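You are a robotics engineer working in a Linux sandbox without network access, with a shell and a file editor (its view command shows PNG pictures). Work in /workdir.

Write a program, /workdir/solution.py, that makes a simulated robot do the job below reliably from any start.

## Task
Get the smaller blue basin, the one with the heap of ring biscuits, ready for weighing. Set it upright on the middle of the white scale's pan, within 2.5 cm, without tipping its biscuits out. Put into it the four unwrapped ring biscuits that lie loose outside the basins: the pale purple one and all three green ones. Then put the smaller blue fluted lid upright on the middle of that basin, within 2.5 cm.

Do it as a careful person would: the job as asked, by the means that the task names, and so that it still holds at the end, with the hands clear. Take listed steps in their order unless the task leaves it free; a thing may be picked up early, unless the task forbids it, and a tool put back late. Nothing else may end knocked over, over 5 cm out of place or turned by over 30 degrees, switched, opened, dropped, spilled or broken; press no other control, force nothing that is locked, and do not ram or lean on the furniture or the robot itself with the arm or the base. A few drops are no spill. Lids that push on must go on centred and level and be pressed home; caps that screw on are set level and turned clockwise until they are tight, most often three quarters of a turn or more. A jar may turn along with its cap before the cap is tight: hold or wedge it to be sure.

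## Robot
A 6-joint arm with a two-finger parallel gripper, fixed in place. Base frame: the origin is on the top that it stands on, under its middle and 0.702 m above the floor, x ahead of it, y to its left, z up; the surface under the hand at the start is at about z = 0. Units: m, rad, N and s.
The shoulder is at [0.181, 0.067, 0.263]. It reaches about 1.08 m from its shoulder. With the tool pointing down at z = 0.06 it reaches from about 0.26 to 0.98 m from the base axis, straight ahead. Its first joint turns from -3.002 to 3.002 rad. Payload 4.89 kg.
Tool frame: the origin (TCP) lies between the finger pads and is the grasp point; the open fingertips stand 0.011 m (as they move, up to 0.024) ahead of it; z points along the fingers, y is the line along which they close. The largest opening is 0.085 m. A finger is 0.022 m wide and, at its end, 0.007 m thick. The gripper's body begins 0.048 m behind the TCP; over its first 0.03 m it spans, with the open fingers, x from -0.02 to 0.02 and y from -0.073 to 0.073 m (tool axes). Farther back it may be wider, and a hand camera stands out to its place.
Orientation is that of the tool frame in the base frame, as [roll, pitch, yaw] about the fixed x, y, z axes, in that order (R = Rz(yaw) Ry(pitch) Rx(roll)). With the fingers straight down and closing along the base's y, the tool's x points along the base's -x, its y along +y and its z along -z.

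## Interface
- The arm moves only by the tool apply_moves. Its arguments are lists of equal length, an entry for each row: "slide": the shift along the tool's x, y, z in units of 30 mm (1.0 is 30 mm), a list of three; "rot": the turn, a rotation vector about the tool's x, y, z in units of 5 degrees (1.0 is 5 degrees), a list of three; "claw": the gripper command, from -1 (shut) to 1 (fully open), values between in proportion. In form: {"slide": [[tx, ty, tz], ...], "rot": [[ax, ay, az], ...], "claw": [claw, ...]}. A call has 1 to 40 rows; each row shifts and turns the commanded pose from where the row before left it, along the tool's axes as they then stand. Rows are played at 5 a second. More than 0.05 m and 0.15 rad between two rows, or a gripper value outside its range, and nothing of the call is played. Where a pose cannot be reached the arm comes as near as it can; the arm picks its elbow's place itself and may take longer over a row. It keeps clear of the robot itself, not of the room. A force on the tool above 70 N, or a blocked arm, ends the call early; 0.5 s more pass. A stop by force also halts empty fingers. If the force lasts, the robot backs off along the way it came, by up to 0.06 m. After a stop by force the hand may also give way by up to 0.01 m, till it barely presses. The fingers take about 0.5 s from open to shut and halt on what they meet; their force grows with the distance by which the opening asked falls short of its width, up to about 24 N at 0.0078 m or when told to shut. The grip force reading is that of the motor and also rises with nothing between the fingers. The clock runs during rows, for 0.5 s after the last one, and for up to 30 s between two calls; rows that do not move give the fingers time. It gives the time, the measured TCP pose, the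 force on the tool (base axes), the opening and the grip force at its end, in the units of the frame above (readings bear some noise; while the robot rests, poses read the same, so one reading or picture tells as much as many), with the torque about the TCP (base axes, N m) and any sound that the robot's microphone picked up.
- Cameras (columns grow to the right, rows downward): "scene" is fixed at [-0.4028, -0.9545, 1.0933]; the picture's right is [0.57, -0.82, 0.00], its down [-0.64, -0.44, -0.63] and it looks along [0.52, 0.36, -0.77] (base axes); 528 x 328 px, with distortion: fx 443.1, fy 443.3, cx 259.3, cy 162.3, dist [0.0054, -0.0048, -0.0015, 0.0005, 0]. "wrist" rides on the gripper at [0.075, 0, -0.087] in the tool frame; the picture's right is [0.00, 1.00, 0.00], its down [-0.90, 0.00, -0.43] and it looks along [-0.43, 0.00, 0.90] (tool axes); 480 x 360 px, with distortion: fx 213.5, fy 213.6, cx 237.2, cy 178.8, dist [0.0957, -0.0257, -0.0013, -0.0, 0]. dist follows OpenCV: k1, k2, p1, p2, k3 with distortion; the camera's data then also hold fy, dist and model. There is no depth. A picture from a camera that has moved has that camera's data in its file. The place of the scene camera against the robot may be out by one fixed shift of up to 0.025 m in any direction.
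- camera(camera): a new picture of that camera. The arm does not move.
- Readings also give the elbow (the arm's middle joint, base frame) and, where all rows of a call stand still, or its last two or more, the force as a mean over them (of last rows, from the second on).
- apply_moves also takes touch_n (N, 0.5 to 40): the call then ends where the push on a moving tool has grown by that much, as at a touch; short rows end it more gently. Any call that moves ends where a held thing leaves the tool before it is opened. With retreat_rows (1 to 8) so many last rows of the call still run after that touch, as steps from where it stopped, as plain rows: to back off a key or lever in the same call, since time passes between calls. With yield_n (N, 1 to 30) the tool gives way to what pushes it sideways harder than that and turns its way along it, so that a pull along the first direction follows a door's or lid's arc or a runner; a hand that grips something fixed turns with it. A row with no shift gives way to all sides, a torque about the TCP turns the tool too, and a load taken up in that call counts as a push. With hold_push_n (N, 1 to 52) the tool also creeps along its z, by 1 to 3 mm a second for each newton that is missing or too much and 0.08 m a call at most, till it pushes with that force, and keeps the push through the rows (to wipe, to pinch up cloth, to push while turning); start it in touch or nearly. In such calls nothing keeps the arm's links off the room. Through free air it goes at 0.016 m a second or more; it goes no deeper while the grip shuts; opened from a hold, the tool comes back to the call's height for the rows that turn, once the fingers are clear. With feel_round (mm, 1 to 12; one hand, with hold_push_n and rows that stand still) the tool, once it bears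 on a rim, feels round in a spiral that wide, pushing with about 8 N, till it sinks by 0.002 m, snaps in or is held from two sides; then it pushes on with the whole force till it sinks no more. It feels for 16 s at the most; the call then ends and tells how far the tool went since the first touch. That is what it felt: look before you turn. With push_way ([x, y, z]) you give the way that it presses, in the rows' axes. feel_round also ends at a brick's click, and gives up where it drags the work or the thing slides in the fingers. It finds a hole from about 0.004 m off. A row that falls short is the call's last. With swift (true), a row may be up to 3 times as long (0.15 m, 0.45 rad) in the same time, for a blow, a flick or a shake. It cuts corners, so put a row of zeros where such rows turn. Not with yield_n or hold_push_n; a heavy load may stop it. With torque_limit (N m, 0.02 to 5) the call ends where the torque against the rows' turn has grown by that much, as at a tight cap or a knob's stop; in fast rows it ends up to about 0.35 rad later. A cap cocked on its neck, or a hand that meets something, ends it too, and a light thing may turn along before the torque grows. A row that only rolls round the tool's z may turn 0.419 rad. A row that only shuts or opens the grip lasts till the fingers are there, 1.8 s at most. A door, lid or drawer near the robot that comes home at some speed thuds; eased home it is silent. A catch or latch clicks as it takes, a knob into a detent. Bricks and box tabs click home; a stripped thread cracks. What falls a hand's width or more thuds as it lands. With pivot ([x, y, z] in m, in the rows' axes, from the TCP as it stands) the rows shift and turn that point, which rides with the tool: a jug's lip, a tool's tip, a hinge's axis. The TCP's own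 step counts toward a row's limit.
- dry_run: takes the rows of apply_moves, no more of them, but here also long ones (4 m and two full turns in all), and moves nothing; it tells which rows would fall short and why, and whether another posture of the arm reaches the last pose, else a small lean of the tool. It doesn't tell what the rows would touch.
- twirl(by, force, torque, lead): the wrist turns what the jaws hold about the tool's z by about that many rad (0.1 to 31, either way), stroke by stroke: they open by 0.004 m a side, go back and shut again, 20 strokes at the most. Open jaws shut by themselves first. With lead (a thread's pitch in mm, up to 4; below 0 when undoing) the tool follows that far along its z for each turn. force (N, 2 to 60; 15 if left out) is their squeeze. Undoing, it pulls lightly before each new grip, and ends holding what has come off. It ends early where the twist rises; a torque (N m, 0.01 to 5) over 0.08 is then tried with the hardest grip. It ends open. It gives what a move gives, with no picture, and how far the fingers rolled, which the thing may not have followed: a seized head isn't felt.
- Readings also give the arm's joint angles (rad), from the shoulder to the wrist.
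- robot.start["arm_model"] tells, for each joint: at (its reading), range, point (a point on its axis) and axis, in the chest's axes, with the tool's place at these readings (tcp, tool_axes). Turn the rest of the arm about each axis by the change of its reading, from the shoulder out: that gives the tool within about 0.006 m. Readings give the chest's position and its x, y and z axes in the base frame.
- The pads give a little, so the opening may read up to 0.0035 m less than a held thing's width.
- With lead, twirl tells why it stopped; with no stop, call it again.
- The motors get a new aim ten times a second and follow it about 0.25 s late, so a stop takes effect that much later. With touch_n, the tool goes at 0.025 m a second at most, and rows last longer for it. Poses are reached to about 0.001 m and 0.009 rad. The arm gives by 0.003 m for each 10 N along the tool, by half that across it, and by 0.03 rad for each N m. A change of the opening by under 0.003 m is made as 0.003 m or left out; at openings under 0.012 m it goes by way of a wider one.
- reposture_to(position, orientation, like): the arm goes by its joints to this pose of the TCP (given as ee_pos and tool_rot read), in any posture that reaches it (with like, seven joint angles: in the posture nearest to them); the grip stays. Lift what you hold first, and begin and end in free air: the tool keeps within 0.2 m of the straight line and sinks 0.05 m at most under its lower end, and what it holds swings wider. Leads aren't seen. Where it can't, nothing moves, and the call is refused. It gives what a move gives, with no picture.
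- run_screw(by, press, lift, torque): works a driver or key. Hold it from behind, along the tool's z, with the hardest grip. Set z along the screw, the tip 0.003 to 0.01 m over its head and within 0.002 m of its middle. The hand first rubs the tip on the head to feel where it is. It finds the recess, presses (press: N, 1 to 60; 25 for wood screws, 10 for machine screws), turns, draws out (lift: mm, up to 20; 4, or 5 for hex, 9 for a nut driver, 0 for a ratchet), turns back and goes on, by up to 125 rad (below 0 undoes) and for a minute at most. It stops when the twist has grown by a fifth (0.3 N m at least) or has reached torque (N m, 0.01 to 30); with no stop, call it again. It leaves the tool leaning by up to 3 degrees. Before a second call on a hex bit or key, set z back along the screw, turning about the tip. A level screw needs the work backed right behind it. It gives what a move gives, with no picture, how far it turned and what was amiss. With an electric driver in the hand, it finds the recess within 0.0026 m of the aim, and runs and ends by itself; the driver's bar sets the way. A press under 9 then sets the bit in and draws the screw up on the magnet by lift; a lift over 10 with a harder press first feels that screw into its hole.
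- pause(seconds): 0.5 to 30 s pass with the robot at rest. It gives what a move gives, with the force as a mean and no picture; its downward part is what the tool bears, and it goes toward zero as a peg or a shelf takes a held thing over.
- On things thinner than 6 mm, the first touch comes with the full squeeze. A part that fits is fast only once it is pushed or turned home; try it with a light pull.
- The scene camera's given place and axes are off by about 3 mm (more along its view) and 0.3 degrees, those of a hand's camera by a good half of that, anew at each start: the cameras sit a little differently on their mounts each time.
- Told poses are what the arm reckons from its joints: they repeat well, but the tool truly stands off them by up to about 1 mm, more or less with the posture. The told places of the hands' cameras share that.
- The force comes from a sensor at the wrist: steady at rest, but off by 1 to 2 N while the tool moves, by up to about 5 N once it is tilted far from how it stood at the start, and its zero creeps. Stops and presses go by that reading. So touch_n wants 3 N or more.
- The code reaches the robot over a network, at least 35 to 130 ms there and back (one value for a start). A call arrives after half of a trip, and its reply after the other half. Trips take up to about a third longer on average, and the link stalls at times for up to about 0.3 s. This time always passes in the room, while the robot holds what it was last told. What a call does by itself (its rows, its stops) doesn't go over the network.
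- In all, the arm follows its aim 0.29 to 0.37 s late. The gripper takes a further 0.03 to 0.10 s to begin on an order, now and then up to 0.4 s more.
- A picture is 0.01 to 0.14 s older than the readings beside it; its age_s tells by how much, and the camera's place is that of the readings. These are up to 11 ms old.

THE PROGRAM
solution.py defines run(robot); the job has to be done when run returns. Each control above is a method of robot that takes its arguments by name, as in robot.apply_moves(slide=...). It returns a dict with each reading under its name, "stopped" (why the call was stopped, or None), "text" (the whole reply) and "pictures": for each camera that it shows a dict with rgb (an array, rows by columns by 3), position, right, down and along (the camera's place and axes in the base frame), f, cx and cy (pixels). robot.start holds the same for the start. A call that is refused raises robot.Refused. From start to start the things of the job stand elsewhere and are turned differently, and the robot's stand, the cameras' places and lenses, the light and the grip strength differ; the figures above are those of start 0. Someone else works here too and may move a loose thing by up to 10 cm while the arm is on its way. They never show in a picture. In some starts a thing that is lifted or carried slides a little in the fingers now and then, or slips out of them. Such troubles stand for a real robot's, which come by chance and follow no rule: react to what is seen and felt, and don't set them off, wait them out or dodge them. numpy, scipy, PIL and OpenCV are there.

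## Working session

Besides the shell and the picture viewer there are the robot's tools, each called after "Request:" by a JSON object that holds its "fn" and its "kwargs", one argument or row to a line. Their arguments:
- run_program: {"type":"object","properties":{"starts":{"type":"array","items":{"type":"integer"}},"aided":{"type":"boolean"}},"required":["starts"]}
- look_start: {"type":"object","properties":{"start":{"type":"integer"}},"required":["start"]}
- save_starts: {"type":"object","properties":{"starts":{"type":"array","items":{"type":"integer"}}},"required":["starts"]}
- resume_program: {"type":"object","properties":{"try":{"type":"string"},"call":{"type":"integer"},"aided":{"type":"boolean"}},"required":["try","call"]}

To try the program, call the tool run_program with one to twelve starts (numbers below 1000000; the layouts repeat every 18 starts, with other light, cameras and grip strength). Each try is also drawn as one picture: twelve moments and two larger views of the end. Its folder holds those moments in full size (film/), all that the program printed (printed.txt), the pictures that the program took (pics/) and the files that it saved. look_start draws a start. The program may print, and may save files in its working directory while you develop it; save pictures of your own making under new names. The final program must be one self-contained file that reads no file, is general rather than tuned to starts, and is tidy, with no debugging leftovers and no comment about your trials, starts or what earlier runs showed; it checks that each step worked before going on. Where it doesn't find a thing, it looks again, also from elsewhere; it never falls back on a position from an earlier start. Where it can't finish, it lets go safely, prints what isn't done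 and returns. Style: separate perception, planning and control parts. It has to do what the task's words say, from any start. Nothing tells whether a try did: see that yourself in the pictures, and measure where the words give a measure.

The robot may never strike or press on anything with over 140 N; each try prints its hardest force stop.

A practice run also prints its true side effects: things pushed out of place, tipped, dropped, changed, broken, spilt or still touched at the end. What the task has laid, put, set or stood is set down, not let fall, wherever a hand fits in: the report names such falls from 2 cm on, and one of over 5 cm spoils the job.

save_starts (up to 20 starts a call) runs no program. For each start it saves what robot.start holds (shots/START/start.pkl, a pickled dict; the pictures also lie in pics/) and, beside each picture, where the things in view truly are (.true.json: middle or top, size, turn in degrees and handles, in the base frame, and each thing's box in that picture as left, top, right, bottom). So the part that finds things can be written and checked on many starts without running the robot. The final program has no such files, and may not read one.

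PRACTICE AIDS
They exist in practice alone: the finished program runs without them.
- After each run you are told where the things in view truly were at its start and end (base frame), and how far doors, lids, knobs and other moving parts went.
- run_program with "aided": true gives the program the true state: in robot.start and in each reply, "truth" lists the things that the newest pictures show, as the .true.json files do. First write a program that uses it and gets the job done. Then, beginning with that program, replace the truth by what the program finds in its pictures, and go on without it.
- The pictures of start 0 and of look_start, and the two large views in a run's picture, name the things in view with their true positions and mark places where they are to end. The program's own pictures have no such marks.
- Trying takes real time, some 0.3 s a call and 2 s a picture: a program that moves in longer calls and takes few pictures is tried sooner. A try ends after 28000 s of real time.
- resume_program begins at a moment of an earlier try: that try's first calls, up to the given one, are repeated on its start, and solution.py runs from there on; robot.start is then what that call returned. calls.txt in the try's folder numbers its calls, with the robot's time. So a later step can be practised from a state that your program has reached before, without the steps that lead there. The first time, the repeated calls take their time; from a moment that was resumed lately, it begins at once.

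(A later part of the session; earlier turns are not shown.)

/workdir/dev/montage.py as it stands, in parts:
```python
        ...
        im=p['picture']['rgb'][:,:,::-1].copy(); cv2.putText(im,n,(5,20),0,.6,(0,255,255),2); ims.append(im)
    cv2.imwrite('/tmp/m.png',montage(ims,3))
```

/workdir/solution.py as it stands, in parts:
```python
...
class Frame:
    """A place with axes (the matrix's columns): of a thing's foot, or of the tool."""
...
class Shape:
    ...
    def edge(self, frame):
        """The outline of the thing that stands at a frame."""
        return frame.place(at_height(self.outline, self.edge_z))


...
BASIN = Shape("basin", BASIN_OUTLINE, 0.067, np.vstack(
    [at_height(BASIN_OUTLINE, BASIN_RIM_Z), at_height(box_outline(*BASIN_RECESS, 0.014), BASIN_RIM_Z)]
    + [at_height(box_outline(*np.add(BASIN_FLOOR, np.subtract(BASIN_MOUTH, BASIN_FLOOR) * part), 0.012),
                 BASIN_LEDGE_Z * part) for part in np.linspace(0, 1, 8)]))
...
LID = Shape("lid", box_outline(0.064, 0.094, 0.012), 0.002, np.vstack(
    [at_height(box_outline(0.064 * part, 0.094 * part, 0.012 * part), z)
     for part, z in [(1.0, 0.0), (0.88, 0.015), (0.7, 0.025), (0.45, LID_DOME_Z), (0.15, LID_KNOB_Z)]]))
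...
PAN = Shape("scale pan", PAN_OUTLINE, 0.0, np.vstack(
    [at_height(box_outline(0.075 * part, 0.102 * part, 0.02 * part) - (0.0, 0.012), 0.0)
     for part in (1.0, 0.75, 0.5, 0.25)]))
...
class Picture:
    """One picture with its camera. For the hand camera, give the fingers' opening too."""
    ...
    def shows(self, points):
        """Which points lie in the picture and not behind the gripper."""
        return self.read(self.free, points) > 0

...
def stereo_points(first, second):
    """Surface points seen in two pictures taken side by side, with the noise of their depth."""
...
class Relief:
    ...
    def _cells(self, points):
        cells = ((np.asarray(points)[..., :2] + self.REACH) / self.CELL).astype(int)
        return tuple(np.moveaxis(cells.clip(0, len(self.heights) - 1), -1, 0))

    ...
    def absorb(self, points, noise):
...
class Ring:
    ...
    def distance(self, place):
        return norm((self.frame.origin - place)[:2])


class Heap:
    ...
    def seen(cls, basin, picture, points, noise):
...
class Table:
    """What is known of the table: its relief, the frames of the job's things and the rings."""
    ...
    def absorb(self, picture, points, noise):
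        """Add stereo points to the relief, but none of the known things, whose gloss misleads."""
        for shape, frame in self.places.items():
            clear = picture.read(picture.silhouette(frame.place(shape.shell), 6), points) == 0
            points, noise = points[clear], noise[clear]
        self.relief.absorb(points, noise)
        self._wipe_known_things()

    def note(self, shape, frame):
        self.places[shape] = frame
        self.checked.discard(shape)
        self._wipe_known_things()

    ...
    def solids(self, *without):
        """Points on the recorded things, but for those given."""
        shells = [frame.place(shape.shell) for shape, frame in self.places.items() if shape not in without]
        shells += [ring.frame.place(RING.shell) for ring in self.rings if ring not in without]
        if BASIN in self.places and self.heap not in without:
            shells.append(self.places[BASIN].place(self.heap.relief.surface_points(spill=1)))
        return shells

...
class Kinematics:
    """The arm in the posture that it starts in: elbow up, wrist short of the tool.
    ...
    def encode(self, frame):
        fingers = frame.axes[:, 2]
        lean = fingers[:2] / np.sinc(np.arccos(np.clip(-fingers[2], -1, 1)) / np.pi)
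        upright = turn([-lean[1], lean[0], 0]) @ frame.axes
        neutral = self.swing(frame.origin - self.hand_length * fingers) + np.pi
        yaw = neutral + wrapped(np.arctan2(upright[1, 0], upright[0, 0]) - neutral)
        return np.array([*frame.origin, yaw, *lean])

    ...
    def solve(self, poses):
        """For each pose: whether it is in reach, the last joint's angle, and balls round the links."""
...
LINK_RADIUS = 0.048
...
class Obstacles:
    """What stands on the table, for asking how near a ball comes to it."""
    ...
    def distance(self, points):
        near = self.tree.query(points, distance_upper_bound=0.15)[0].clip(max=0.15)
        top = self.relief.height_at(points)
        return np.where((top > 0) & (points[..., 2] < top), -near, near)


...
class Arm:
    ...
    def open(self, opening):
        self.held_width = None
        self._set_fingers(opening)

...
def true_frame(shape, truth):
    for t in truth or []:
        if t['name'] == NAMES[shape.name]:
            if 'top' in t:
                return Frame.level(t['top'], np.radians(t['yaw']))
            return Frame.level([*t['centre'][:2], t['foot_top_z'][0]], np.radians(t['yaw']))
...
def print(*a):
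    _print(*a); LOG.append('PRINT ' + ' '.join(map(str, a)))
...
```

Request:
{"fn": "run_program", "kwargs": {
  "starts": [1,7,12,17],
  "aided": true
}}

```text
start 1: the program ran to its end; ended at 505 s after 391 calls; force stops 0; side effects: none; picture: runs/012_start1/film.png
truly, at the start (base frame, m): small serving basin middle [0.343, -0.442, 0.034], turned 135.0 degrees; scale pan top [0.124, -0.836, 0.043], turned 16.0 degrees; ring biscuit middle [0.414, -0.537, 0.007], turned -92.0 degrees; ring biscuit middle [0.571, -0.539, 0.008], turned -64.0 degrees; ring biscuit middle [0.219, -0.559, 0.014], turned 93.0 degrees; ring biscuit middle [0.524, -0.469, 0.008], turned 112.0 degrees; small fluted lid middle [0.3, -0.766, 0.028], turned 132.0 degrees; ring biscuit middle [0.341, -0.465, 0.03], turned 149.0 degrees; ring biscuit middle [0.313, -0.439, 0.026], turned -145.0 degrees; ring biscuit middle [0.325, -0.488, 0.011], turned -28.0 degrees; ring biscuit middle [0.385, -0.439, 0.025], turned 81.0 degrees; ring biscuit middle [0.281, -0.462, 0.019], turned -38.0 degrees; ring biscuit middle [0.359, -0.45, 0.017], turned -118.0 degrees; ring biscuit middle [0.3, -0.448, 0.011], turned 32.0 degrees; four-ring packet middle [0.371, -0.657, 0.012], turned 128.0 degrees; ring biscuit middle [0.333, -0.433, 0.011], turned -74.0 degrees
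truly, at the end (base frame, m): small serving basin middle [0.122, -0.837, 0.077], turned -164.0 degrees; small fluted lid middle [0.122, -0.837, 0.125], turned -164.0 degrees; digital scale middle [0.129, -0.851, 0.024], turned 16.0 degrees; wallet flap middle [-0.027, -0.843, 0.026], turned to -0.0 degrees (shut 0.0, open 175.0); paper receipt middle [-0.029, -0.812, 0.019], its own corners [[0.012, -0.794, 0.019], [-0.018, -0.769, 0.019], [-0.07, -0.83, 0.019], [-0.039, -0.856, 0.019]], 100% lying open; scale tare key middle [0.199, -0.909, 0.033], slid to -0.0 (shut 0.0, open 0.002); ring biscuit packet middle [-0.002, -0.96, 0.015], turned 144.0 degrees; ring biscuit packet middle [-0.073, -0.927, 0.023], turned 173.0 degrees; ring biscuit packet middle [-0.051, -0.962, 0.023], turned -172.0 degrees; rubber scrap middle [0.129, -0.673, 0.008], turned 135.0 degrees; ring biscuit packet middle [0.01, -1.001, 0.026], turned -171.0 degrees; four-ring packet middle [-0.111, -0.976, 0.03], turned 156.0 degrees; ring biscuit packet middle [-0.068, -1.036, 0.045], turned -128.0 degrees; ring biscuit packet middle [-0.064, -1.026, 0.029], turned 169.0 degrees; four-ring packet middle [-0.129, -0.944, 0.014], turned 133.0 degrees; four-ring packet middle [-0.081, -1.006, 0.014], turned 166.0 degrees
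truly, parts that move: scale tare key slides from 0 (shut) to 2 (open) mm: -0 at the start, -0 to -0 on the way, -0 at the end; wallet flap turns from 0 (shut) to 175 (open) degrees: -0 at the start, -0 to -0 on the way, -0 at the end; scale power key slides from 0 (shut) to 2 (open) mm: -0 at the start, -0 to -0 on the way, -0 at the end
Looking again, as there is no clear way for the arm.
Looking again, as there is no clear way for the arm.
Looking again, as there is no clear way for the arm.
Looking again, as there is no clear way for the arm.
Looking again, as there is no clear way for the arm.
Looking again, as there is no clear way for the arm.
Looking again, as there is no clear way for the arm.
While letting go, there is no clear way for the arm.
Looking again, as there is no clear way for the arm.
Looking again, as there is no clear way for the arm.
The job is done.
calls 391 time 505.0 cpu 22.0

start 7: the program ran to its end; ended at 481 s after 374 calls; force stops 0; side effects: none; picture: runs/012_start7/film.png
truly, at the start (base frame, m): small serving basin middle [0.355, -0.019, 0.034], turned -180.0 degrees; scale pan top [0.479, -0.453, 0.043], turned 61.0 degrees; ring biscuit middle [0.5, -0.03, 0.007], turned 180.0 degrees; ring biscuit middle [0.534, 0.061, 0.008], turned -91.0 degrees; ring biscuit middle [0.243, -0.568, 0.014], turned 71.0 degrees; ring biscuit middle [0.478, 0.162, 0.008], turned -86.0 degrees; small fluted lid middle [0.553, -0.28, 0.028], turned 177.0 degrees; lid middle [0.82, 0.08, 0.059], turned -90.0 degrees; ring biscuit middle [0.382, 0.012, 0.025], turned 126.0 degrees; ring biscuit middle [0.378, 0.028, 0.011], turned 174.0 degrees; ring biscuit middle [0.37, -0.038, 0.03], turned -166.0 degrees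; ring biscuit middle [0.372, -0.015, 0.017], turned -73.0 degrees
truly, at the end (base frame, m): small serving basin middle [0.48, -0.455, 0.077], turned -119.0 degrees; scale pan top [0.479, -0.453, 0.043], turned 61.0 degrees; ring biscuit middle [0.439, -0.451, 0.053], turned 86.0 degrees; ring biscuit middle [0.44, -0.444, 0.067], turned -134.0 degrees; ring biscuit middle [0.243, -0.568, 0.014], turned 71.0 degrees; ring biscuit middle [0.478, 0.162, 0.008], turned -86.0 degrees; small fluted lid middle [0.553, -0.28, 0.028], turned 177.0 degrees; paper receipt middle [0.354, -0.545, 0.019], its own corners [[0.37, -0.503, 0.019], [0.331, -0.507, 0.019], [0.338, -0.586, 0.019], [0.377, -0.583, 0.019]], 100% lying open; wallet flap middle [0.377, -0.565, 0.026], turned to -0.0 degrees (shut 0.0, open 175.0); leather wallet middle [0.377, -0.569, 0.013], turned 177.0 degrees; ring biscuit packet middle [0.404, -0.658, 0.023], turned -142.0 degrees; four-ring packet middle [0.309, -0.712, 0.013], turned -179.0 degrees; ring biscuit middle [0.461, -0.477, 0.053], turned 32.0 degrees; ring biscuit middle [0.476, -0.492, 0.068], turned -38.0 degrees; large fluted lid middle [0.057, -0.591, 0.27], turned 171.0 degrees; ring biscuit middle [0.445, -0.416, 0.053], turned -125.0 degrees
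truly, parts that move: scale tare key slides from 0 (shut) to 2 (open) mm: -0 at the start, -0 to -0 on the way, -0 at the end; scale power key slides from 0 (shut) to 2 (open) mm: -0 at the start, -0 to -0 on the way, -0 at the end; wallet flap turns from 0 (shut) to 175 (open) degrees: -0 at the start, -0 to -0 on the way, -0 at the end
e commanded pose is now the measured one).
Looking again, as the arm did not arrive (stopped in row 15: the arm was blocked (forearm on something outside); the commanded pose is now the measured one).
Looking again, as the arm did not arrive (stopped in row 14: the arm was blocked (forearm on something outside); the commanded pose is now the measured one).
Looking again, as the arm did not arrive (stopped in row 11: the arm was blocked; the commanded pose is now the measured one).
Looking again, as the arm did not arrive (stopped in row 11: the arm was blocked; the commanded pose is now the measured one).
Looking again, as the arm did not arrive (stopped in row 11: the arm was blocked; the commanded pose is now the measured one).
Looking again, as the arm did not arrive (stopped in row 11: the arm was blocked; the commanded pose is now the measured one).
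Looking again, as the arm did not arrive (stopped in row 11: the arm was blocked; the commanded pose is now the measured one).
Looking again, as the arm did not arrive (stopped in row 11: the arm was blocked (forearm on something outside); the commanded pose is now the measured one).
Looking again, as the arm did not arrive (stopped in row 11: the arm was blocked (forearm on something outside); the commanded pose is now the measured one).
Looking again, as the arm did not arrive (stopped in row 11: the arm was blocked; the commanded pose is now the measured one).
Looking again, as the arm did not arrive (stopped in row 11: the arm was blocked; the commanded pose is now the measured one).
Looking again, as the arm did not arrive (stopped in row 11: the arm was blocked; the commanded pose is now the measured one).
Looking again, as the arm did not arrive (stopped in row 11: the arm was blocked (forearm on something outside); the commanded pose is now the measured one).
Looking again, as the arm did not arrive (stopped in row 11: the arm was blocked; the commanded pose is now the measured one).
Looking again, as the arm did not arrive (stopped in row 11: the arm was blocked; the commanded pose is now the measured one).
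Looking again, as the arm did not arrive (stopped in row 11: the arm was blocked; the commanded pose is now the measured one).
Looking again, as the arm did not arrive (stopped in row 11: the arm was blocked; the commanded pose is now the measured one).
Stopped, as too many attempts failed. Not done: put the loose biscuits into the basin; put the lid on the basin.
calls 374 time 480.8 cpu 24.8

start 12: the program ran to its end; ended at 253 s after 208 calls; force stops 0; side effects: none; picture: runs/012_start12/film.png
truly, at the start (base frame, m): small serving basin middle [0.379, -0.406, 0.034], turned 135.0 degrees; scale pan top [0.16, -0.8, 0.043], turned 16.0 degrees; ring biscuit middle [0.573, -0.364, 0.007], turned 44.0 degrees; ring biscuit middle [0.667, -0.753, 0.008], turned 114.0 degrees; ring biscuit middle [0.21, -0.497, 0.014], turned -89.0 degrees; ring biscuit middle [0.521, -0.462, 0.008], turned -122.0 degrees; small fluted lid middle [0.335, -0.73, 0.028], turned 132.0 degrees; ring biscuit middle [0.376, -0.429, 0.03], turned 149.0 degrees; ring biscuit middle [0.42, -0.403, 0.025], turned 81.0 degrees; ring biscuit middle [0.394, -0.415, 0.017], turned -118.0 degrees; ring biscuit middle [0.349, -0.404, 0.026], turned -145.0 degrees; ring biscuit middle [0.428, -0.388, 0.011], turned 129.0 degrees; ring biscuit middle [0.361, -0.452, 0.011], turned -28.0 degrees; ring biscuit middle [0.369, -0.397, 0.011], turned -74.0 degrees; ring biscuit middle [0.317, -0.427, 0.019], turned -38.0 degrees; ring biscuit middle [0.335, -0.412, 0.011], turned 32.0 degrees
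truly, at the end (base frame, m): small serving basin middle [0.158, -0.802, 0.077], turned -164.0 degrees; small fluted lid middle [0.158, -0.802, 0.132], turned -159.0 degrees; scale tare key middle [0.235, -0.874, 0.033], slid to -0.0 (shut 0.0, open 0.002); digital scale middle [0.164, -0.815, 0.024], turned 16.0 degrees; wallet flap middle [0.009, -0.807, 0.026], turned to -0.0 degrees (shut 0.0, open 175.0); rubber scrap middle [0.165, -0.637, 0.008], turned 135.0 degrees; paper receipt middle [0.007, -0.777, 0.019], its own corners [[0.048, -0.759, 0.019], [0.017, -0.733, 0.019], [-0.035, -0.795, 0.019], [-0.004, -0.82, 0.019]], 100% lying open; leather wallet middle [0.005, -0.81, 0.013], turned 132.0 degrees; ring biscuit packet middle [0.034, -0.925, 0.015], turned 144.0 degrees; ring biscuit packet middle [0.045, -0.965, 0.026], turned -171.0 degrees; phone neck holder middle [0.175, -1.073, 0.015], turned 135.0 degrees; ring biscuit packet middle [-0.016, -0.927, 0.023], turned -172.0 degrees; four-ring packet middle [0.408, -0.62, 0.012], turned 132.0 degrees; full carrier bag middle [0.518, -0.65, 0.029], turned 123.0 degrees; ring biscuit packet middle [-0.001, -1.092, 0.015], turned 149.0 degrees
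truly, parts that move: scale tare key slides from 0 (shut) to 2 (open) mm: -0 at the start, -0 to -0 on the way, -0 at the end; scale power key slides from 0 (shut) to 2 (open) mm: -0 at the start, -0 to -0 on the way, -0 at the end; wallet flap turns from 0 (shut) to 175 (open) degrees: -0 at the start, -0 to -0 on the way, -0 at the end
Looking again, as what was held slipped out of the fingers.
The job is done.
calls 208 time 252.5 cpu 11.4

start 17: the program ran to its end; ended at 260 s after 207 calls; force stops 0; side effects: none; picture: runs/012_start17/film.png
truly, at the start (base frame, m): small serving basin middle [0.414, -0.442, 0.034], turned 135.0 degrees; scale pan top [0.195, -0.836, 0.043], turned 16.0 degrees; ring biscuit middle [0.526, -0.502, 0.007], turned 136.0 degrees; ring biscuit middle [0.687, -0.593, 0.008], turned 130.0 degrees; ring biscuit middle [0.004, -0.689, 0.014], turned 103.0 degrees; ring biscuit middle [0.472, -0.569, 0.008], turned -54.0 degrees; small fluted lid middle [0.371, -0.766, 0.028], turned 132.0 degrees; ring biscuit middle [0.455, -0.439, 0.025], turned 81.0 degrees; ring biscuit middle [0.464, -0.424, 0.011], turned 129.0 degrees; ring biscuit middle [0.412, -0.465, 0.03], turned 149.0 degrees; ring biscuit middle [0.43, -0.45, 0.017], turned -118.0 degrees; ring biscuit middle [0.384, -0.439, 0.026], turned -145.0 degrees; ring biscuit middle [0.404, -0.433, 0.011], turned -74.0 degrees; ring biscuit middle [0.37, -0.448, 0.011], turned 32.0 degrees; ring biscuit middle [0.396, -0.488, 0.011], turned -28.0 degrees; ring biscuit middle [0.352, -0.462, 0.019], turned -38.0 degrees
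truly, at the end (base frame, m): small serving basin middle [0.194, -0.837, 0.077], turned -164.0 degrees; small fluted lid middle [0.194, -0.837, 0.125], turned -164.0 degrees; digital scale middle [0.199, -0.851, 0.024], turned 16.0 degrees; scale tare key middle [0.27, -0.909, 0.033], slid to -0.0 (shut 0.0, open 0.002); rubber scrap middle [0.2, -0.673, 0.008], turned 135.0 degrees; wallet flap middle [0.044, -0.843, 0.026], turned to -0.0 degrees (shut 0.0, open 175.0); paper receipt middle [0.042, -0.812, 0.019], its own corners [[0.083, -0.794, 0.019], [0.052, -0.769, 0.019], [0.001, -0.83, 0.019], [0.031, -0.856, 0.019]], 100% lying open; leather wallet middle [0.04, -0.846, 0.013], turned 132.0 degrees; ring biscuit packet middle [0.069, -0.96, 0.015], turned 144.0 degrees; ring biscuit packet middle [0.081, -1.001, 0.026], turned -171.0 degrees; four-ring packet middle [0.445, -0.654, 0.012], turned 131.0 degrees; ring biscuit packet middle [0.019, -0.962, 0.023], turned -172.0 degrees; phone neck holder middle [0.211, -1.109, 0.015], turned 135.0 degrees; ring biscuit packet middle [-0.003, -0.927, 0.023], turned 173.0 degrees; full carrier bag middle [0.554, -0.685, 0.029], turned 123.0 degrees; ring biscuit packet middle [0.003, -1.036, 0.045], turned -128.0 degrees
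truly, parts that move: wallet flap turns from 0 (shut) to 175 (open) degrees: -0 at the start, -0 to -0 on the way, -0 at the end; scale tare key slides from 0 (shut) to 2 (open) mm: -0 at the start, -0 to -0 on the way, -0 at the end; scale power key slides from 0 (shut) to 2 (open) mm: -0 at the start, -0 to -0 on the way, -0 at the end
The job is done.
calls 207 time 260.0 cpu 11.3
```

View /workdir/runs/012_start7/film.png

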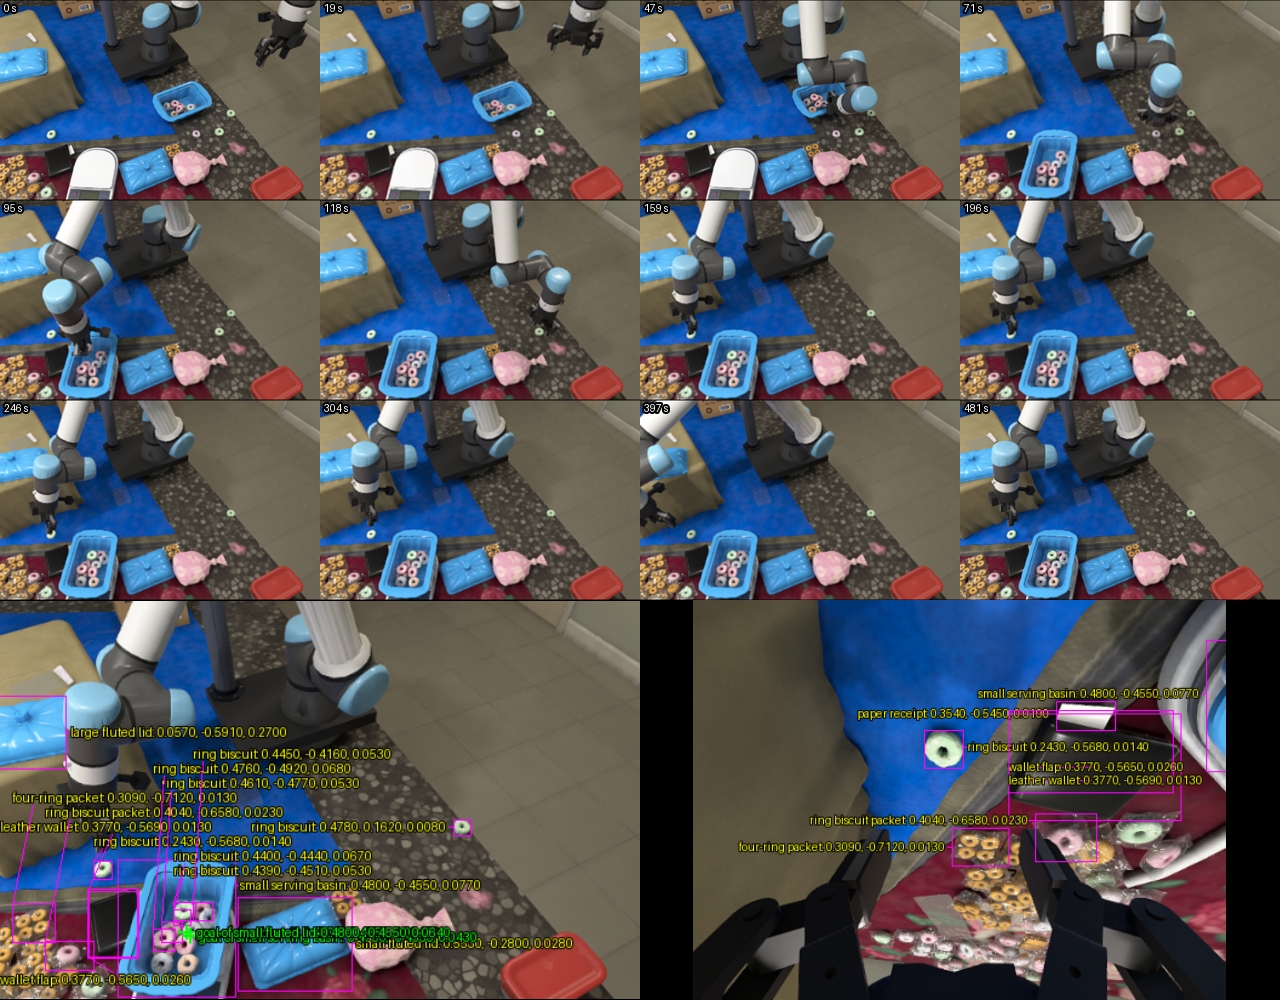

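```bash
cd /workdir && L(){ cut -c1-${3:-200} runs/$1/log.txt | grep -v "rings (\|locate " | sed -n "$2"; }; grep -n "PRINT" runs/012_start7/log.txt | head -3 | cut -c1-200; L 012_start7 '95,135p' 250; echo; L 012_start12 '/put_lid_on_basin/,$p'
```

```text
138:PRINT Looking again, as the arm did not arrive (stopped in row 11: the arm was blocked; the commanded pose is now the measured one).
148:PRINT Looking again, as the arm did not arrive (stopped in row 11: the arm was blocked (forearm on something outside); the commanded pose is now the measured one).
158:PRINT Looking again, as the arm did not arrive (stopped in row 11: the arm was blocked; the commanded pose is now the measured one).
113 t=146.8 _take_pair>go>follow rows=4 p=[0.4838, -0.5128, 0.2113] rpy=[180.0, -12.0, 72.0] F=[0.3, 0.2, -0.1] T=[-0.03, 0.01, -0.01] gap=0.0444 sq=0.1  
114 picture wrist ['find', '_take_pair', 'picture']
116 t=150.7 _take_pair>reach>follow rows=13 p=[0.2975, -0.5896, 0.1751] rpy=[180.0, -12.0, 138.0] F=[0.5, 0.3, -0.1] T=[-0.01, 0.06, 0.01] gap=0.0444 sq=0.0  
117 picture wrist ['_check_ring', '_take_pair', 'picture']
118 t=152.3 _take_pair>go>follow rows=4 p=[0.2696, -0.6196, 0.175] rpy=[180.0, -13.0, 138.0] F=[1.0, 0.2, -0.2] T=[0.01, 0.13, 0.01] gap=0.0444 sq=0.0  
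119 picture wrist ['_check_ring', '_take_pair', 'picture']
120 t=154.1 _add_ring>take_ring>open rows=2 p=[0.2695, -0.6196, 0.175] rpy=[-180.0, -13.0, 138.0] F=[0.9, 0.1, 0.0] T=[0.02, 0.12, 0.0] gap=0.0564 sq=0.1  
122 t=157.3 take_ring>reach>follow rows=13 p=[0.2603, -0.5577, 0.1086] rpy=[-175.0, 17.0, 101.0] F=[0.4, 0.0, -0.7] T=[-0.03, 0.07, 0.01] gap=0.0564 sq=0.1 stopped in row 11: the arm was blocked; the commanded pose is now the measured one 
PRINT Looking again, as the arm did not arrive (stopped in row 11: the arm was blocked; the commanded pose is now the measured one).
123 t=158.7 _draw_back>_release>open rows=2 p=[0.2605, -0.5577, 0.1086] rpy=[-175.0, 17.0, 101.0] F=[0.3, 0.0, -0.6] T=[-0.04, 0.07, 0.01] gap=0.0684 sq=0.1  
124 t=160.3 _draw_back>go>follow rows=4 p=[0.2622, -0.5429, 0.1564] rpy=[-175.0, 17.0, 101.0] F=[0.3, -0.6, -0.6] T=[0.05, 0.05, 0.0] gap=0.0684 sq=0.1  
126 t=163.4 _take_pair>reach>follow rows=11 p=[0.2969, -0.5888, 0.1744] rpy=[-180.0, -13.0, 138.0] F=[0.5, -0.1, 0.2] T=[0.02, 0.06, 0.0] gap=0.0684 sq=0.1  
127 picture wrist ['_check_ring', '_take_pair', 'picture']
128 t=165.1 _take_pair>go>follow rows=4 p=[0.2697, -0.6202, 0.1754] rpy=[-180.0, -13.0, 138.0] F=[0.4, -0.4, -0.2] T=[0.09, 0.05, -0.02] gap=0.0684 sq=0.1  
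129 picture wrist ['_check_ring', '_take_pair', 'picture']
130 t=166.8 _add_ring>take_ring>open rows=2 p=[0.2698, -0.6201, 0.1754] rpy=[-180.0, -12.0, 138.0] F=[0.4, -0.3, 0.0] T=[0.09, 0.06, -0.02] gap=0.0564 sq=0.2  
132 t=170.0 take_ring>reach>follow rows=13 p=[0.2609, -0.5573, 0.1085] rpy=[-175.0, 17.0, 101.0] F=[0.3, -0.3, -0.5] T=[0.02, 0.04, 0.0] gap=0.0564 sq=0.2 stopped in row 11: the arm was blocked (forearm on something outside); the commanded pose is no
PRINT Looking again, as the arm did not arrive (stopped in row 11: the arm was blocked (forearm on something outside); the commanded pose is now the measured one).
133 t=171.3 _draw_back>_release>open rows=2 p=[0.2609, -0.5571, 0.108] rpy=[-175.0, 17.0, 101.0] F=[0.1, -0.4, -0.5] T=[0.02, 0.02, 0.02] gap=0.0684 sq=0.0  
134 t=172.9 _draw_back>go>follow rows=4 p=[0.2631, -0.5421, 0.1556] rpy=[-175.0, 16.0, 101.0] F=[0.5, -0.5, -0.7] T=[0.03, 0.08, 0.0] gap=0.0684 sq=0.0  
136 t=176.1 _take_pair>reach>follow rows=11 p=[0.2963, -0.5886, 0.1747] rpy=[-180.0, -12.0, 138.0] F=[0.3, -0.1, -0.1] T=[0.03, 0.02, -0.01] gap=0.0684 sq=0.0  
137 picture wrist ['_check_ring', '_take_pair', 'picture']
138 t=177.7 _take_pair>go>follow rows=4 p=[0.2699, -0.6204, 0.175] rpy=[180.0, -12.0, 138.0] F=[0.4, -0.6, -0.2] T=[0.11, 0.05, -0.02] gap=0.0684 sq=0.2  
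139 picture wrist ['_check_ring', '_take_pair', 'picture']
140 t=179.3 _add_ring>take_ring>open rows=2 p=[0.2699, -0.6204, 0.175] rpy=[180.0, -12.0, 138.0] F=[0.2, -0.5, -0.1] T=[0.1, 0.02, -0.02] gap=0.0564 sq=0.1  
142 t=182.5 take_ring>reach>follow rows=13 p=[0.2608, -0.5582, 0.1084] rpy=[-175.0, 17.0, 101.0] F=[0.4, -0.5, -0.5] T=[0.04, 0.07, 0.0] gap=0.0564 sq=0.2 stopped in row 11: the arm was blocked; the commanded pose is now the measured one 
PRINT Looking again, as the arm did not arrive (stopped in row 11: the arm was blocked; the commanded pose is now the measured one).
143 t=183.9 _draw_back>_release>open rows=2 p=[0.2609, -0.5583, 0.1086] rpy=[-175.0, 17.0, 101.0] F=[0.5, -0.6, -0.5] T=[0.05, 0.08, 0.0] gap=0.0684 sq=0.0  
144 t=185.4 _draw_back>go>follow rows=4 p=[0.2623, -0.5431, 0.1563] rpy=[-175.0, 17.0, 101.0] F=[0.2, -0.7, -0.5] T=[0.06, 0.03, 0.02] gap=0.0684 sq=0.0  
146 t=188.6 _take_pair>reach>follow rows=11 p=[0.2977, -0.5894, 0.1754] rpy=[-180.0, -12.0, 138.0] F=[0.3, -0.1, 0.0] T=[0.04, 0.02, -0.01] gap=0.0684 sq=0.0  
147 picture wrist ['_check_ring', '_take_pair', 'picture']
148 t=190.2 _take_pair>go>follow rows=4 p=[0.2683, -0.6197, 0.1743] rpy=[-180.0, -12.0, 138.0] F=[0.5, -0.2, 0.3] T=[0.05, 0.05, -0.01] gap=0.0684 sq=0.0  
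149 picture wrist ['_check_ring', '_take_pair', 'picture']
150 t=191.8 _add_ring>take_ring>open rows=2 p=[0.2684, -0.6197, 0.1743] rpy=[180.0, -13.0, 138.0] F=[0.6, -0.3, -0.1] T=[0.07, 0.06, -0.02] gap=0.0564 sq=0.2  
152 t=194.9 take_ring>reach>follow rows=13 p=[0.2621, -0.5577, 0.1088] rpy=[-175.0, 17.0, 101.0] F=[0.2, -0.8, -0.1] T=[0.09, 0.03, 0.02] gap=0.0564 sq=0.0 stopped in row 11: the arm was blocked; the commanded pose is now the measured one 
PRINT Looking again, as the arm did not arrive (stopped in row 11: the arm was blocked; the commanded pose is now the measured one).
153 t=196.3 _draw_back>_release>open rows=2 p=[0.2622, -0.5577, 0.1089] rpy=[-175.0, 17.0, 101.0] F=[0.0, -1.0, -0.1] T=[0.12, 0.0, 0.04] gap=0.0684 sq=0.2  
154 t=197.8 _draw_back>go>follow rows=4 p=[0.2642, -0.5428, 0.1561] rpy=[-175.0, 17.0, 101.0] F=[-0.4, -0.4, -0.8] T=[0.02, -0.05, 0.04] gap=0.0684 sq=0.0  
156 t=201.0 _take_pair>reach>follow rows=11 p=[0.2971, -0.5884, 0.1749] rpy=[-180.0, -12.0, 138.0] F=[0.0, -0.4, 0.0] T=[0.06, -0.03, -0.03] gap=0.0684 sq=0.0  
157 picture wrist ['_check_ring', '_take_pair', 'picture']
158 t=202.7 _take_pair>go>follow rows=4 p=[0.2685, -0.6204, 0.1752] rpy=[180.0, -13.0, 138.0] F=[0.5, 0.1, 0.0] T=[0.01, 0.05, -0.01] gap=0.0684 sq=0.1  

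183 t=224.4 _run_code>put_lid_on_basin>open rows=2 p=[0.3923, -0.7181, 0.175] rpy=[-180.0, -12.0, 171.0] F=[0.2, 0.6, -0.9] T=[-0.09, 0.03, 0.02] gap=0.0474 sq=0.1  
185 t=227.0 put_lid_on_basin>reach>follow rows=9 p=[0.3349, -0.7297, 0.1186] rpy=[180.0, 0.0, 132.0] F=[0.3, -0.1, -0.8] T=[0.03, 0.03, 0.01] gap=0.0474 sq=0.2  
186 picture wrist ['_take', 'glance', 'picture']
187 t=228.5 _take>go>follow rows=4 p=[0.335, -0.7298, 0.088] rpy=[180.0, -0.0, 132.0] F=[0.1, -0.1, -1.0] T=[0.01, 0.01, 0.02] gap=0.0474 sq=0.1  
188 t=230.8 put_lid_on_basin>_take>feel_toward rows=8 p=[0.335, -0.7298, 0.0582] rpy=[180.0, -0.0, 132.0] F=[-0.4, 0.1, -0.9] T=[-0.03, -0.07, 0.01] gap=0.0474 sq=0.1  
189 t=232.1 put_lid_on_basin>_take>grip_firmly rows=2 p=[0.3351, -0.73, 0.059] rpy=[180.0, -0.0, 132.0] F=[-0.6, -0.4, 0.7] T=[-0.08, 0.07, 0.05] gap=0.0263 sq=25.2  
190 t=235.0 put_lid_on_basin>go>follow rows=11 p=[0.3459, -0.7254, 0.1837] rpy=[180.0, -0.0, 132.0] F=[0.1, 0.4, -1.5] T=[-0.06, 0.01, 0.0] gap=0.0263 sq=24.6  
191 picture wrist ['put_lid_on_basin', 'glance', 'picture']
193 t=237.6 reach>carry>follow rows=8 p=[0.2243, -0.6963, 0.1935] rpy=[-180.0, -0.0, 164.0] F=[0.1, 0.0, -1.8] T=[0.0, 0.01, 0.0] gap=0.0263 sq=24.9  
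194 t=239.8 reach>carry>follow rows=8 p=[0.158, -0.8019, 0.1845] rpy=[-180.0, 0.0, -164.0] F=[-0.1, 0.3, -1.7] T=[-0.04, -0.03, 0.02] gap=0.0263 sq=24.9  
195 picture wrist ['put_lid_on_basin', 'glance', 'picture']
196 t=242.5 put_lid_on_basin>_set_down>feel_toward rows=16 p=[0.1578, -0.8019, 0.1649] rpy=[180.0, 0.0, -164.0] F=[-0.3, 0.6, -0.7] T=[-0.09, -0.05, 0.0] gap=0.0263 sq=25.1 stopped in row 10: the forc
197 t=244.0 _set_down>_release>open rows=2 p=[0.1578, -0.802, 0.1648] rpy=[180.0, 0.0, -164.0] F=[0.0, -0.3, -1.1] T=[0.03, -0.01, 0.01] gap=0.0459 sq=0.0  
198 t=245.6 _set_down>go>follow rows=5 p=[0.1579, -0.8022, 0.2247] rpy=[180.0, 0.0, -164.0] F=[-0.1, 0.0, -1.5] T=[-0.01, -0.02, -0.01] gap=0.0459 sq=0.1  
200 t=247.4 _take_pair>reach>follow rows=5 p=[0.215, -0.816, 0.212] rpy=[180.0, -12.0, -173.0] F=[-0.3, 0.5, -1.5] T=[-0.1, 0.0, 0.02] gap=0.0459 sq=0.1  
201 picture wrist ['find', '_take_pair', 'picture']
202 t=249.0 _take_pair>go>follow rows=4 p=[0.2088, -0.7746, 0.2111] rpy=[-180.0, -13.0, -173.0] F=[-0.1, 0.7, -1.3] T=[-0.1, 0.01, 0.01] gap=0.0459 sq=0.0  
203 picture wrist ['find', '_take_pair', 'picture']
205 t=251.0 _take_pair>reach>follow rows=4 p=[0.2097, -0.774, 0.2821] rpy=[180.0, -12.0, -173.0] F=[-0.5, 1.3, -1.2] T=[-0.21, -0.04, 0.04] gap=0.0459 sq=0.1  
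206 picture wrist ['find', '_take_pair', 'picture']
207 t=252.5 _take_pair>go>follow rows=4 p=[0.2148, -0.8166, 0.2805] rpy=[180.0, -12.0, -173.0] F=[0.0, 0.8, -1.3] T=[-0.14, 0.05, 0.03] gap=0.0459 sq=0.2  
208 picture wrist ['find', '_take_pair', 'picture']
PRINT The job is done.
```

```bash
cd /workdir && cat > dev/replay.py <<'EOF'
import sys, glob, pickle, numpy as np, cv2
sys.path.insert(0,'/workdir')
from solution import *
def load(f):
    d=pickle.load(open(f,'rb')); p=Picture(d['picture'], d['gap'] if d['camera']=='wrist' else None); p.truth=d['truth']; p.who=d['who']; p.d=d; p.n=int(f[-7:-4]); return p
def replay(run_dir,k,upto):
    start=pickle.load(open(f'/workdir/shots/{k%18}/start.pkl','rb'))
    kin=Kinematics(start); T=Table()
    ps=[load(f) for f in sorted(glob.glob(run_dir+'/p*.pkl')) if int(f[-7:-4])<=upto]; i=0
    while i<len(ps):
        p=ps[i]
        if p.who[1] in('_scan','_take_pair'):
            pair=ps[i:i+2]; i+=2
            for sh in (PAN,BASIN,LID):
                f=true_frame(sh,pair[1].truth)
                if f and (sh not in T.places or (sh is BASIN and p.who[0]=='find')): T.note(sh,f)
            pts,noise=stereo_points(*pair); T.absorb(pair[0],pts,noise)
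            if p.who[0]=='find' and BASIN in T.places and pair[0].shows(T.places[BASIN].origin): T.heap=Heap.seen(T.places[BASIN],pair[0],pts,noise)
        else:
            i+=1
            if p.d['camera']=='scene':
                for sh in (PAN,BASIN,LID):
                    f=true_frame(sh,p.truth)
                    if f and sh not in T.places: T.note(sh,f)
    return kin,T
def draw(T,centre,half=90,scale=5,top=0.35,marks=()):
    H=T.relief.heights; c=T.relief._cells(centre); sl=np.s_[c[0]-half:c[0]+half,c[1]-half:c[1]+half]
    im=cv2.applyColorMap((H[sl]/top*255).clip(0,255).astype(np.uint8),cv2.COLORMAP_TURBO); im[np.isinf(T.relief.noise[sl])]=90
    im=cv2.resize(im,None,fx=scale,fy=scale,interpolation=0)
    px=lambda q:(int(((q[1]+1.3)/.005-c[1]+half)*scale),int(((q[0]+1.3)/.005-c[0]+half)*scale))
    for sh,f in T.places.items():
        for q in sh.edge(f): cv2.circle(im,px(q),1,(255,255,255),-1)
    for q,r in marks:
        cv2.circle(im,px(q),int(r/.005*scale),(255,0,255),1); cv2.putText(im,f'{q[2]:.2f}',px(q),0,.4,(255,255,255),1)
    return im
def tool(p,rpy): return Frame(np.array(p,float),Rotation.from_euler('xyz',np.radians(rpy)).as_matrix())
EOF
python3 - <<'EOF'
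import sys; sys.path.insert(0,'/workdir/dev')
from replay import *
kin,T=replay('runs/012_start7',7,120)
pose=kin.encode(tool([0.2603,-0.5577,0.1086],[-175,17,101]))[None]
ok,roll,links=kin.solve(pose); ob=Obstacles(T.relief,T.solids())
print(np.round(np.column_stack([links[0],ob.distance(links[0])]),3))
print(kin.base,kin.forearm_offset,kin.wrist_offset,kin.wrist_link,kin.hand_length,kin.upper_arm,kin.forearm)
cv2.imwrite('/tmp/m.png',draw(T,np.array([0.2,-0.4,0]),marks=[(q,LINK_RADIUS) for q in links[0]]))
import json
for t in json.load(open('shots/7/pics/000_scene.true.json'))['things']:
    if t.get('centre',[0,0,0])[2]>0.08: print(t)
EOF
```

```text
[[ 0.266 -0.5    0.292  0.126]
 [ 0.268 -0.484  0.339  0.15 ]
 [ 0.268 -0.478  0.358  0.15 ]
 [ 0.261 -0.437  0.324  0.15 ]
 [ 0.253 -0.39   0.31   0.15 ]
 [ 0.251 -0.371  0.304  0.15 ]
 [ 0.191 -0.399  0.31   0.126]
 [ 0.108 -0.412  0.31   0.096]
 [ 0.128 -0.409  0.31   0.098]
 [ 0.123 -0.377  0.359  0.15 ]
 [ 0.118 -0.345  0.408  0.15 ]
 [ 0.114 -0.313  0.457  0.15 ]
 [ 0.109 -0.282  0.507  0.15 ]
 [ 0.104 -0.25   0.556  0.15 ]]
[0.0599 0.     0.2631] 0.006949059999999998 0.13400556000000002 0.10000264220382177 0.2420394800000001 0.4250429540493548 0.3920099142313975
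```

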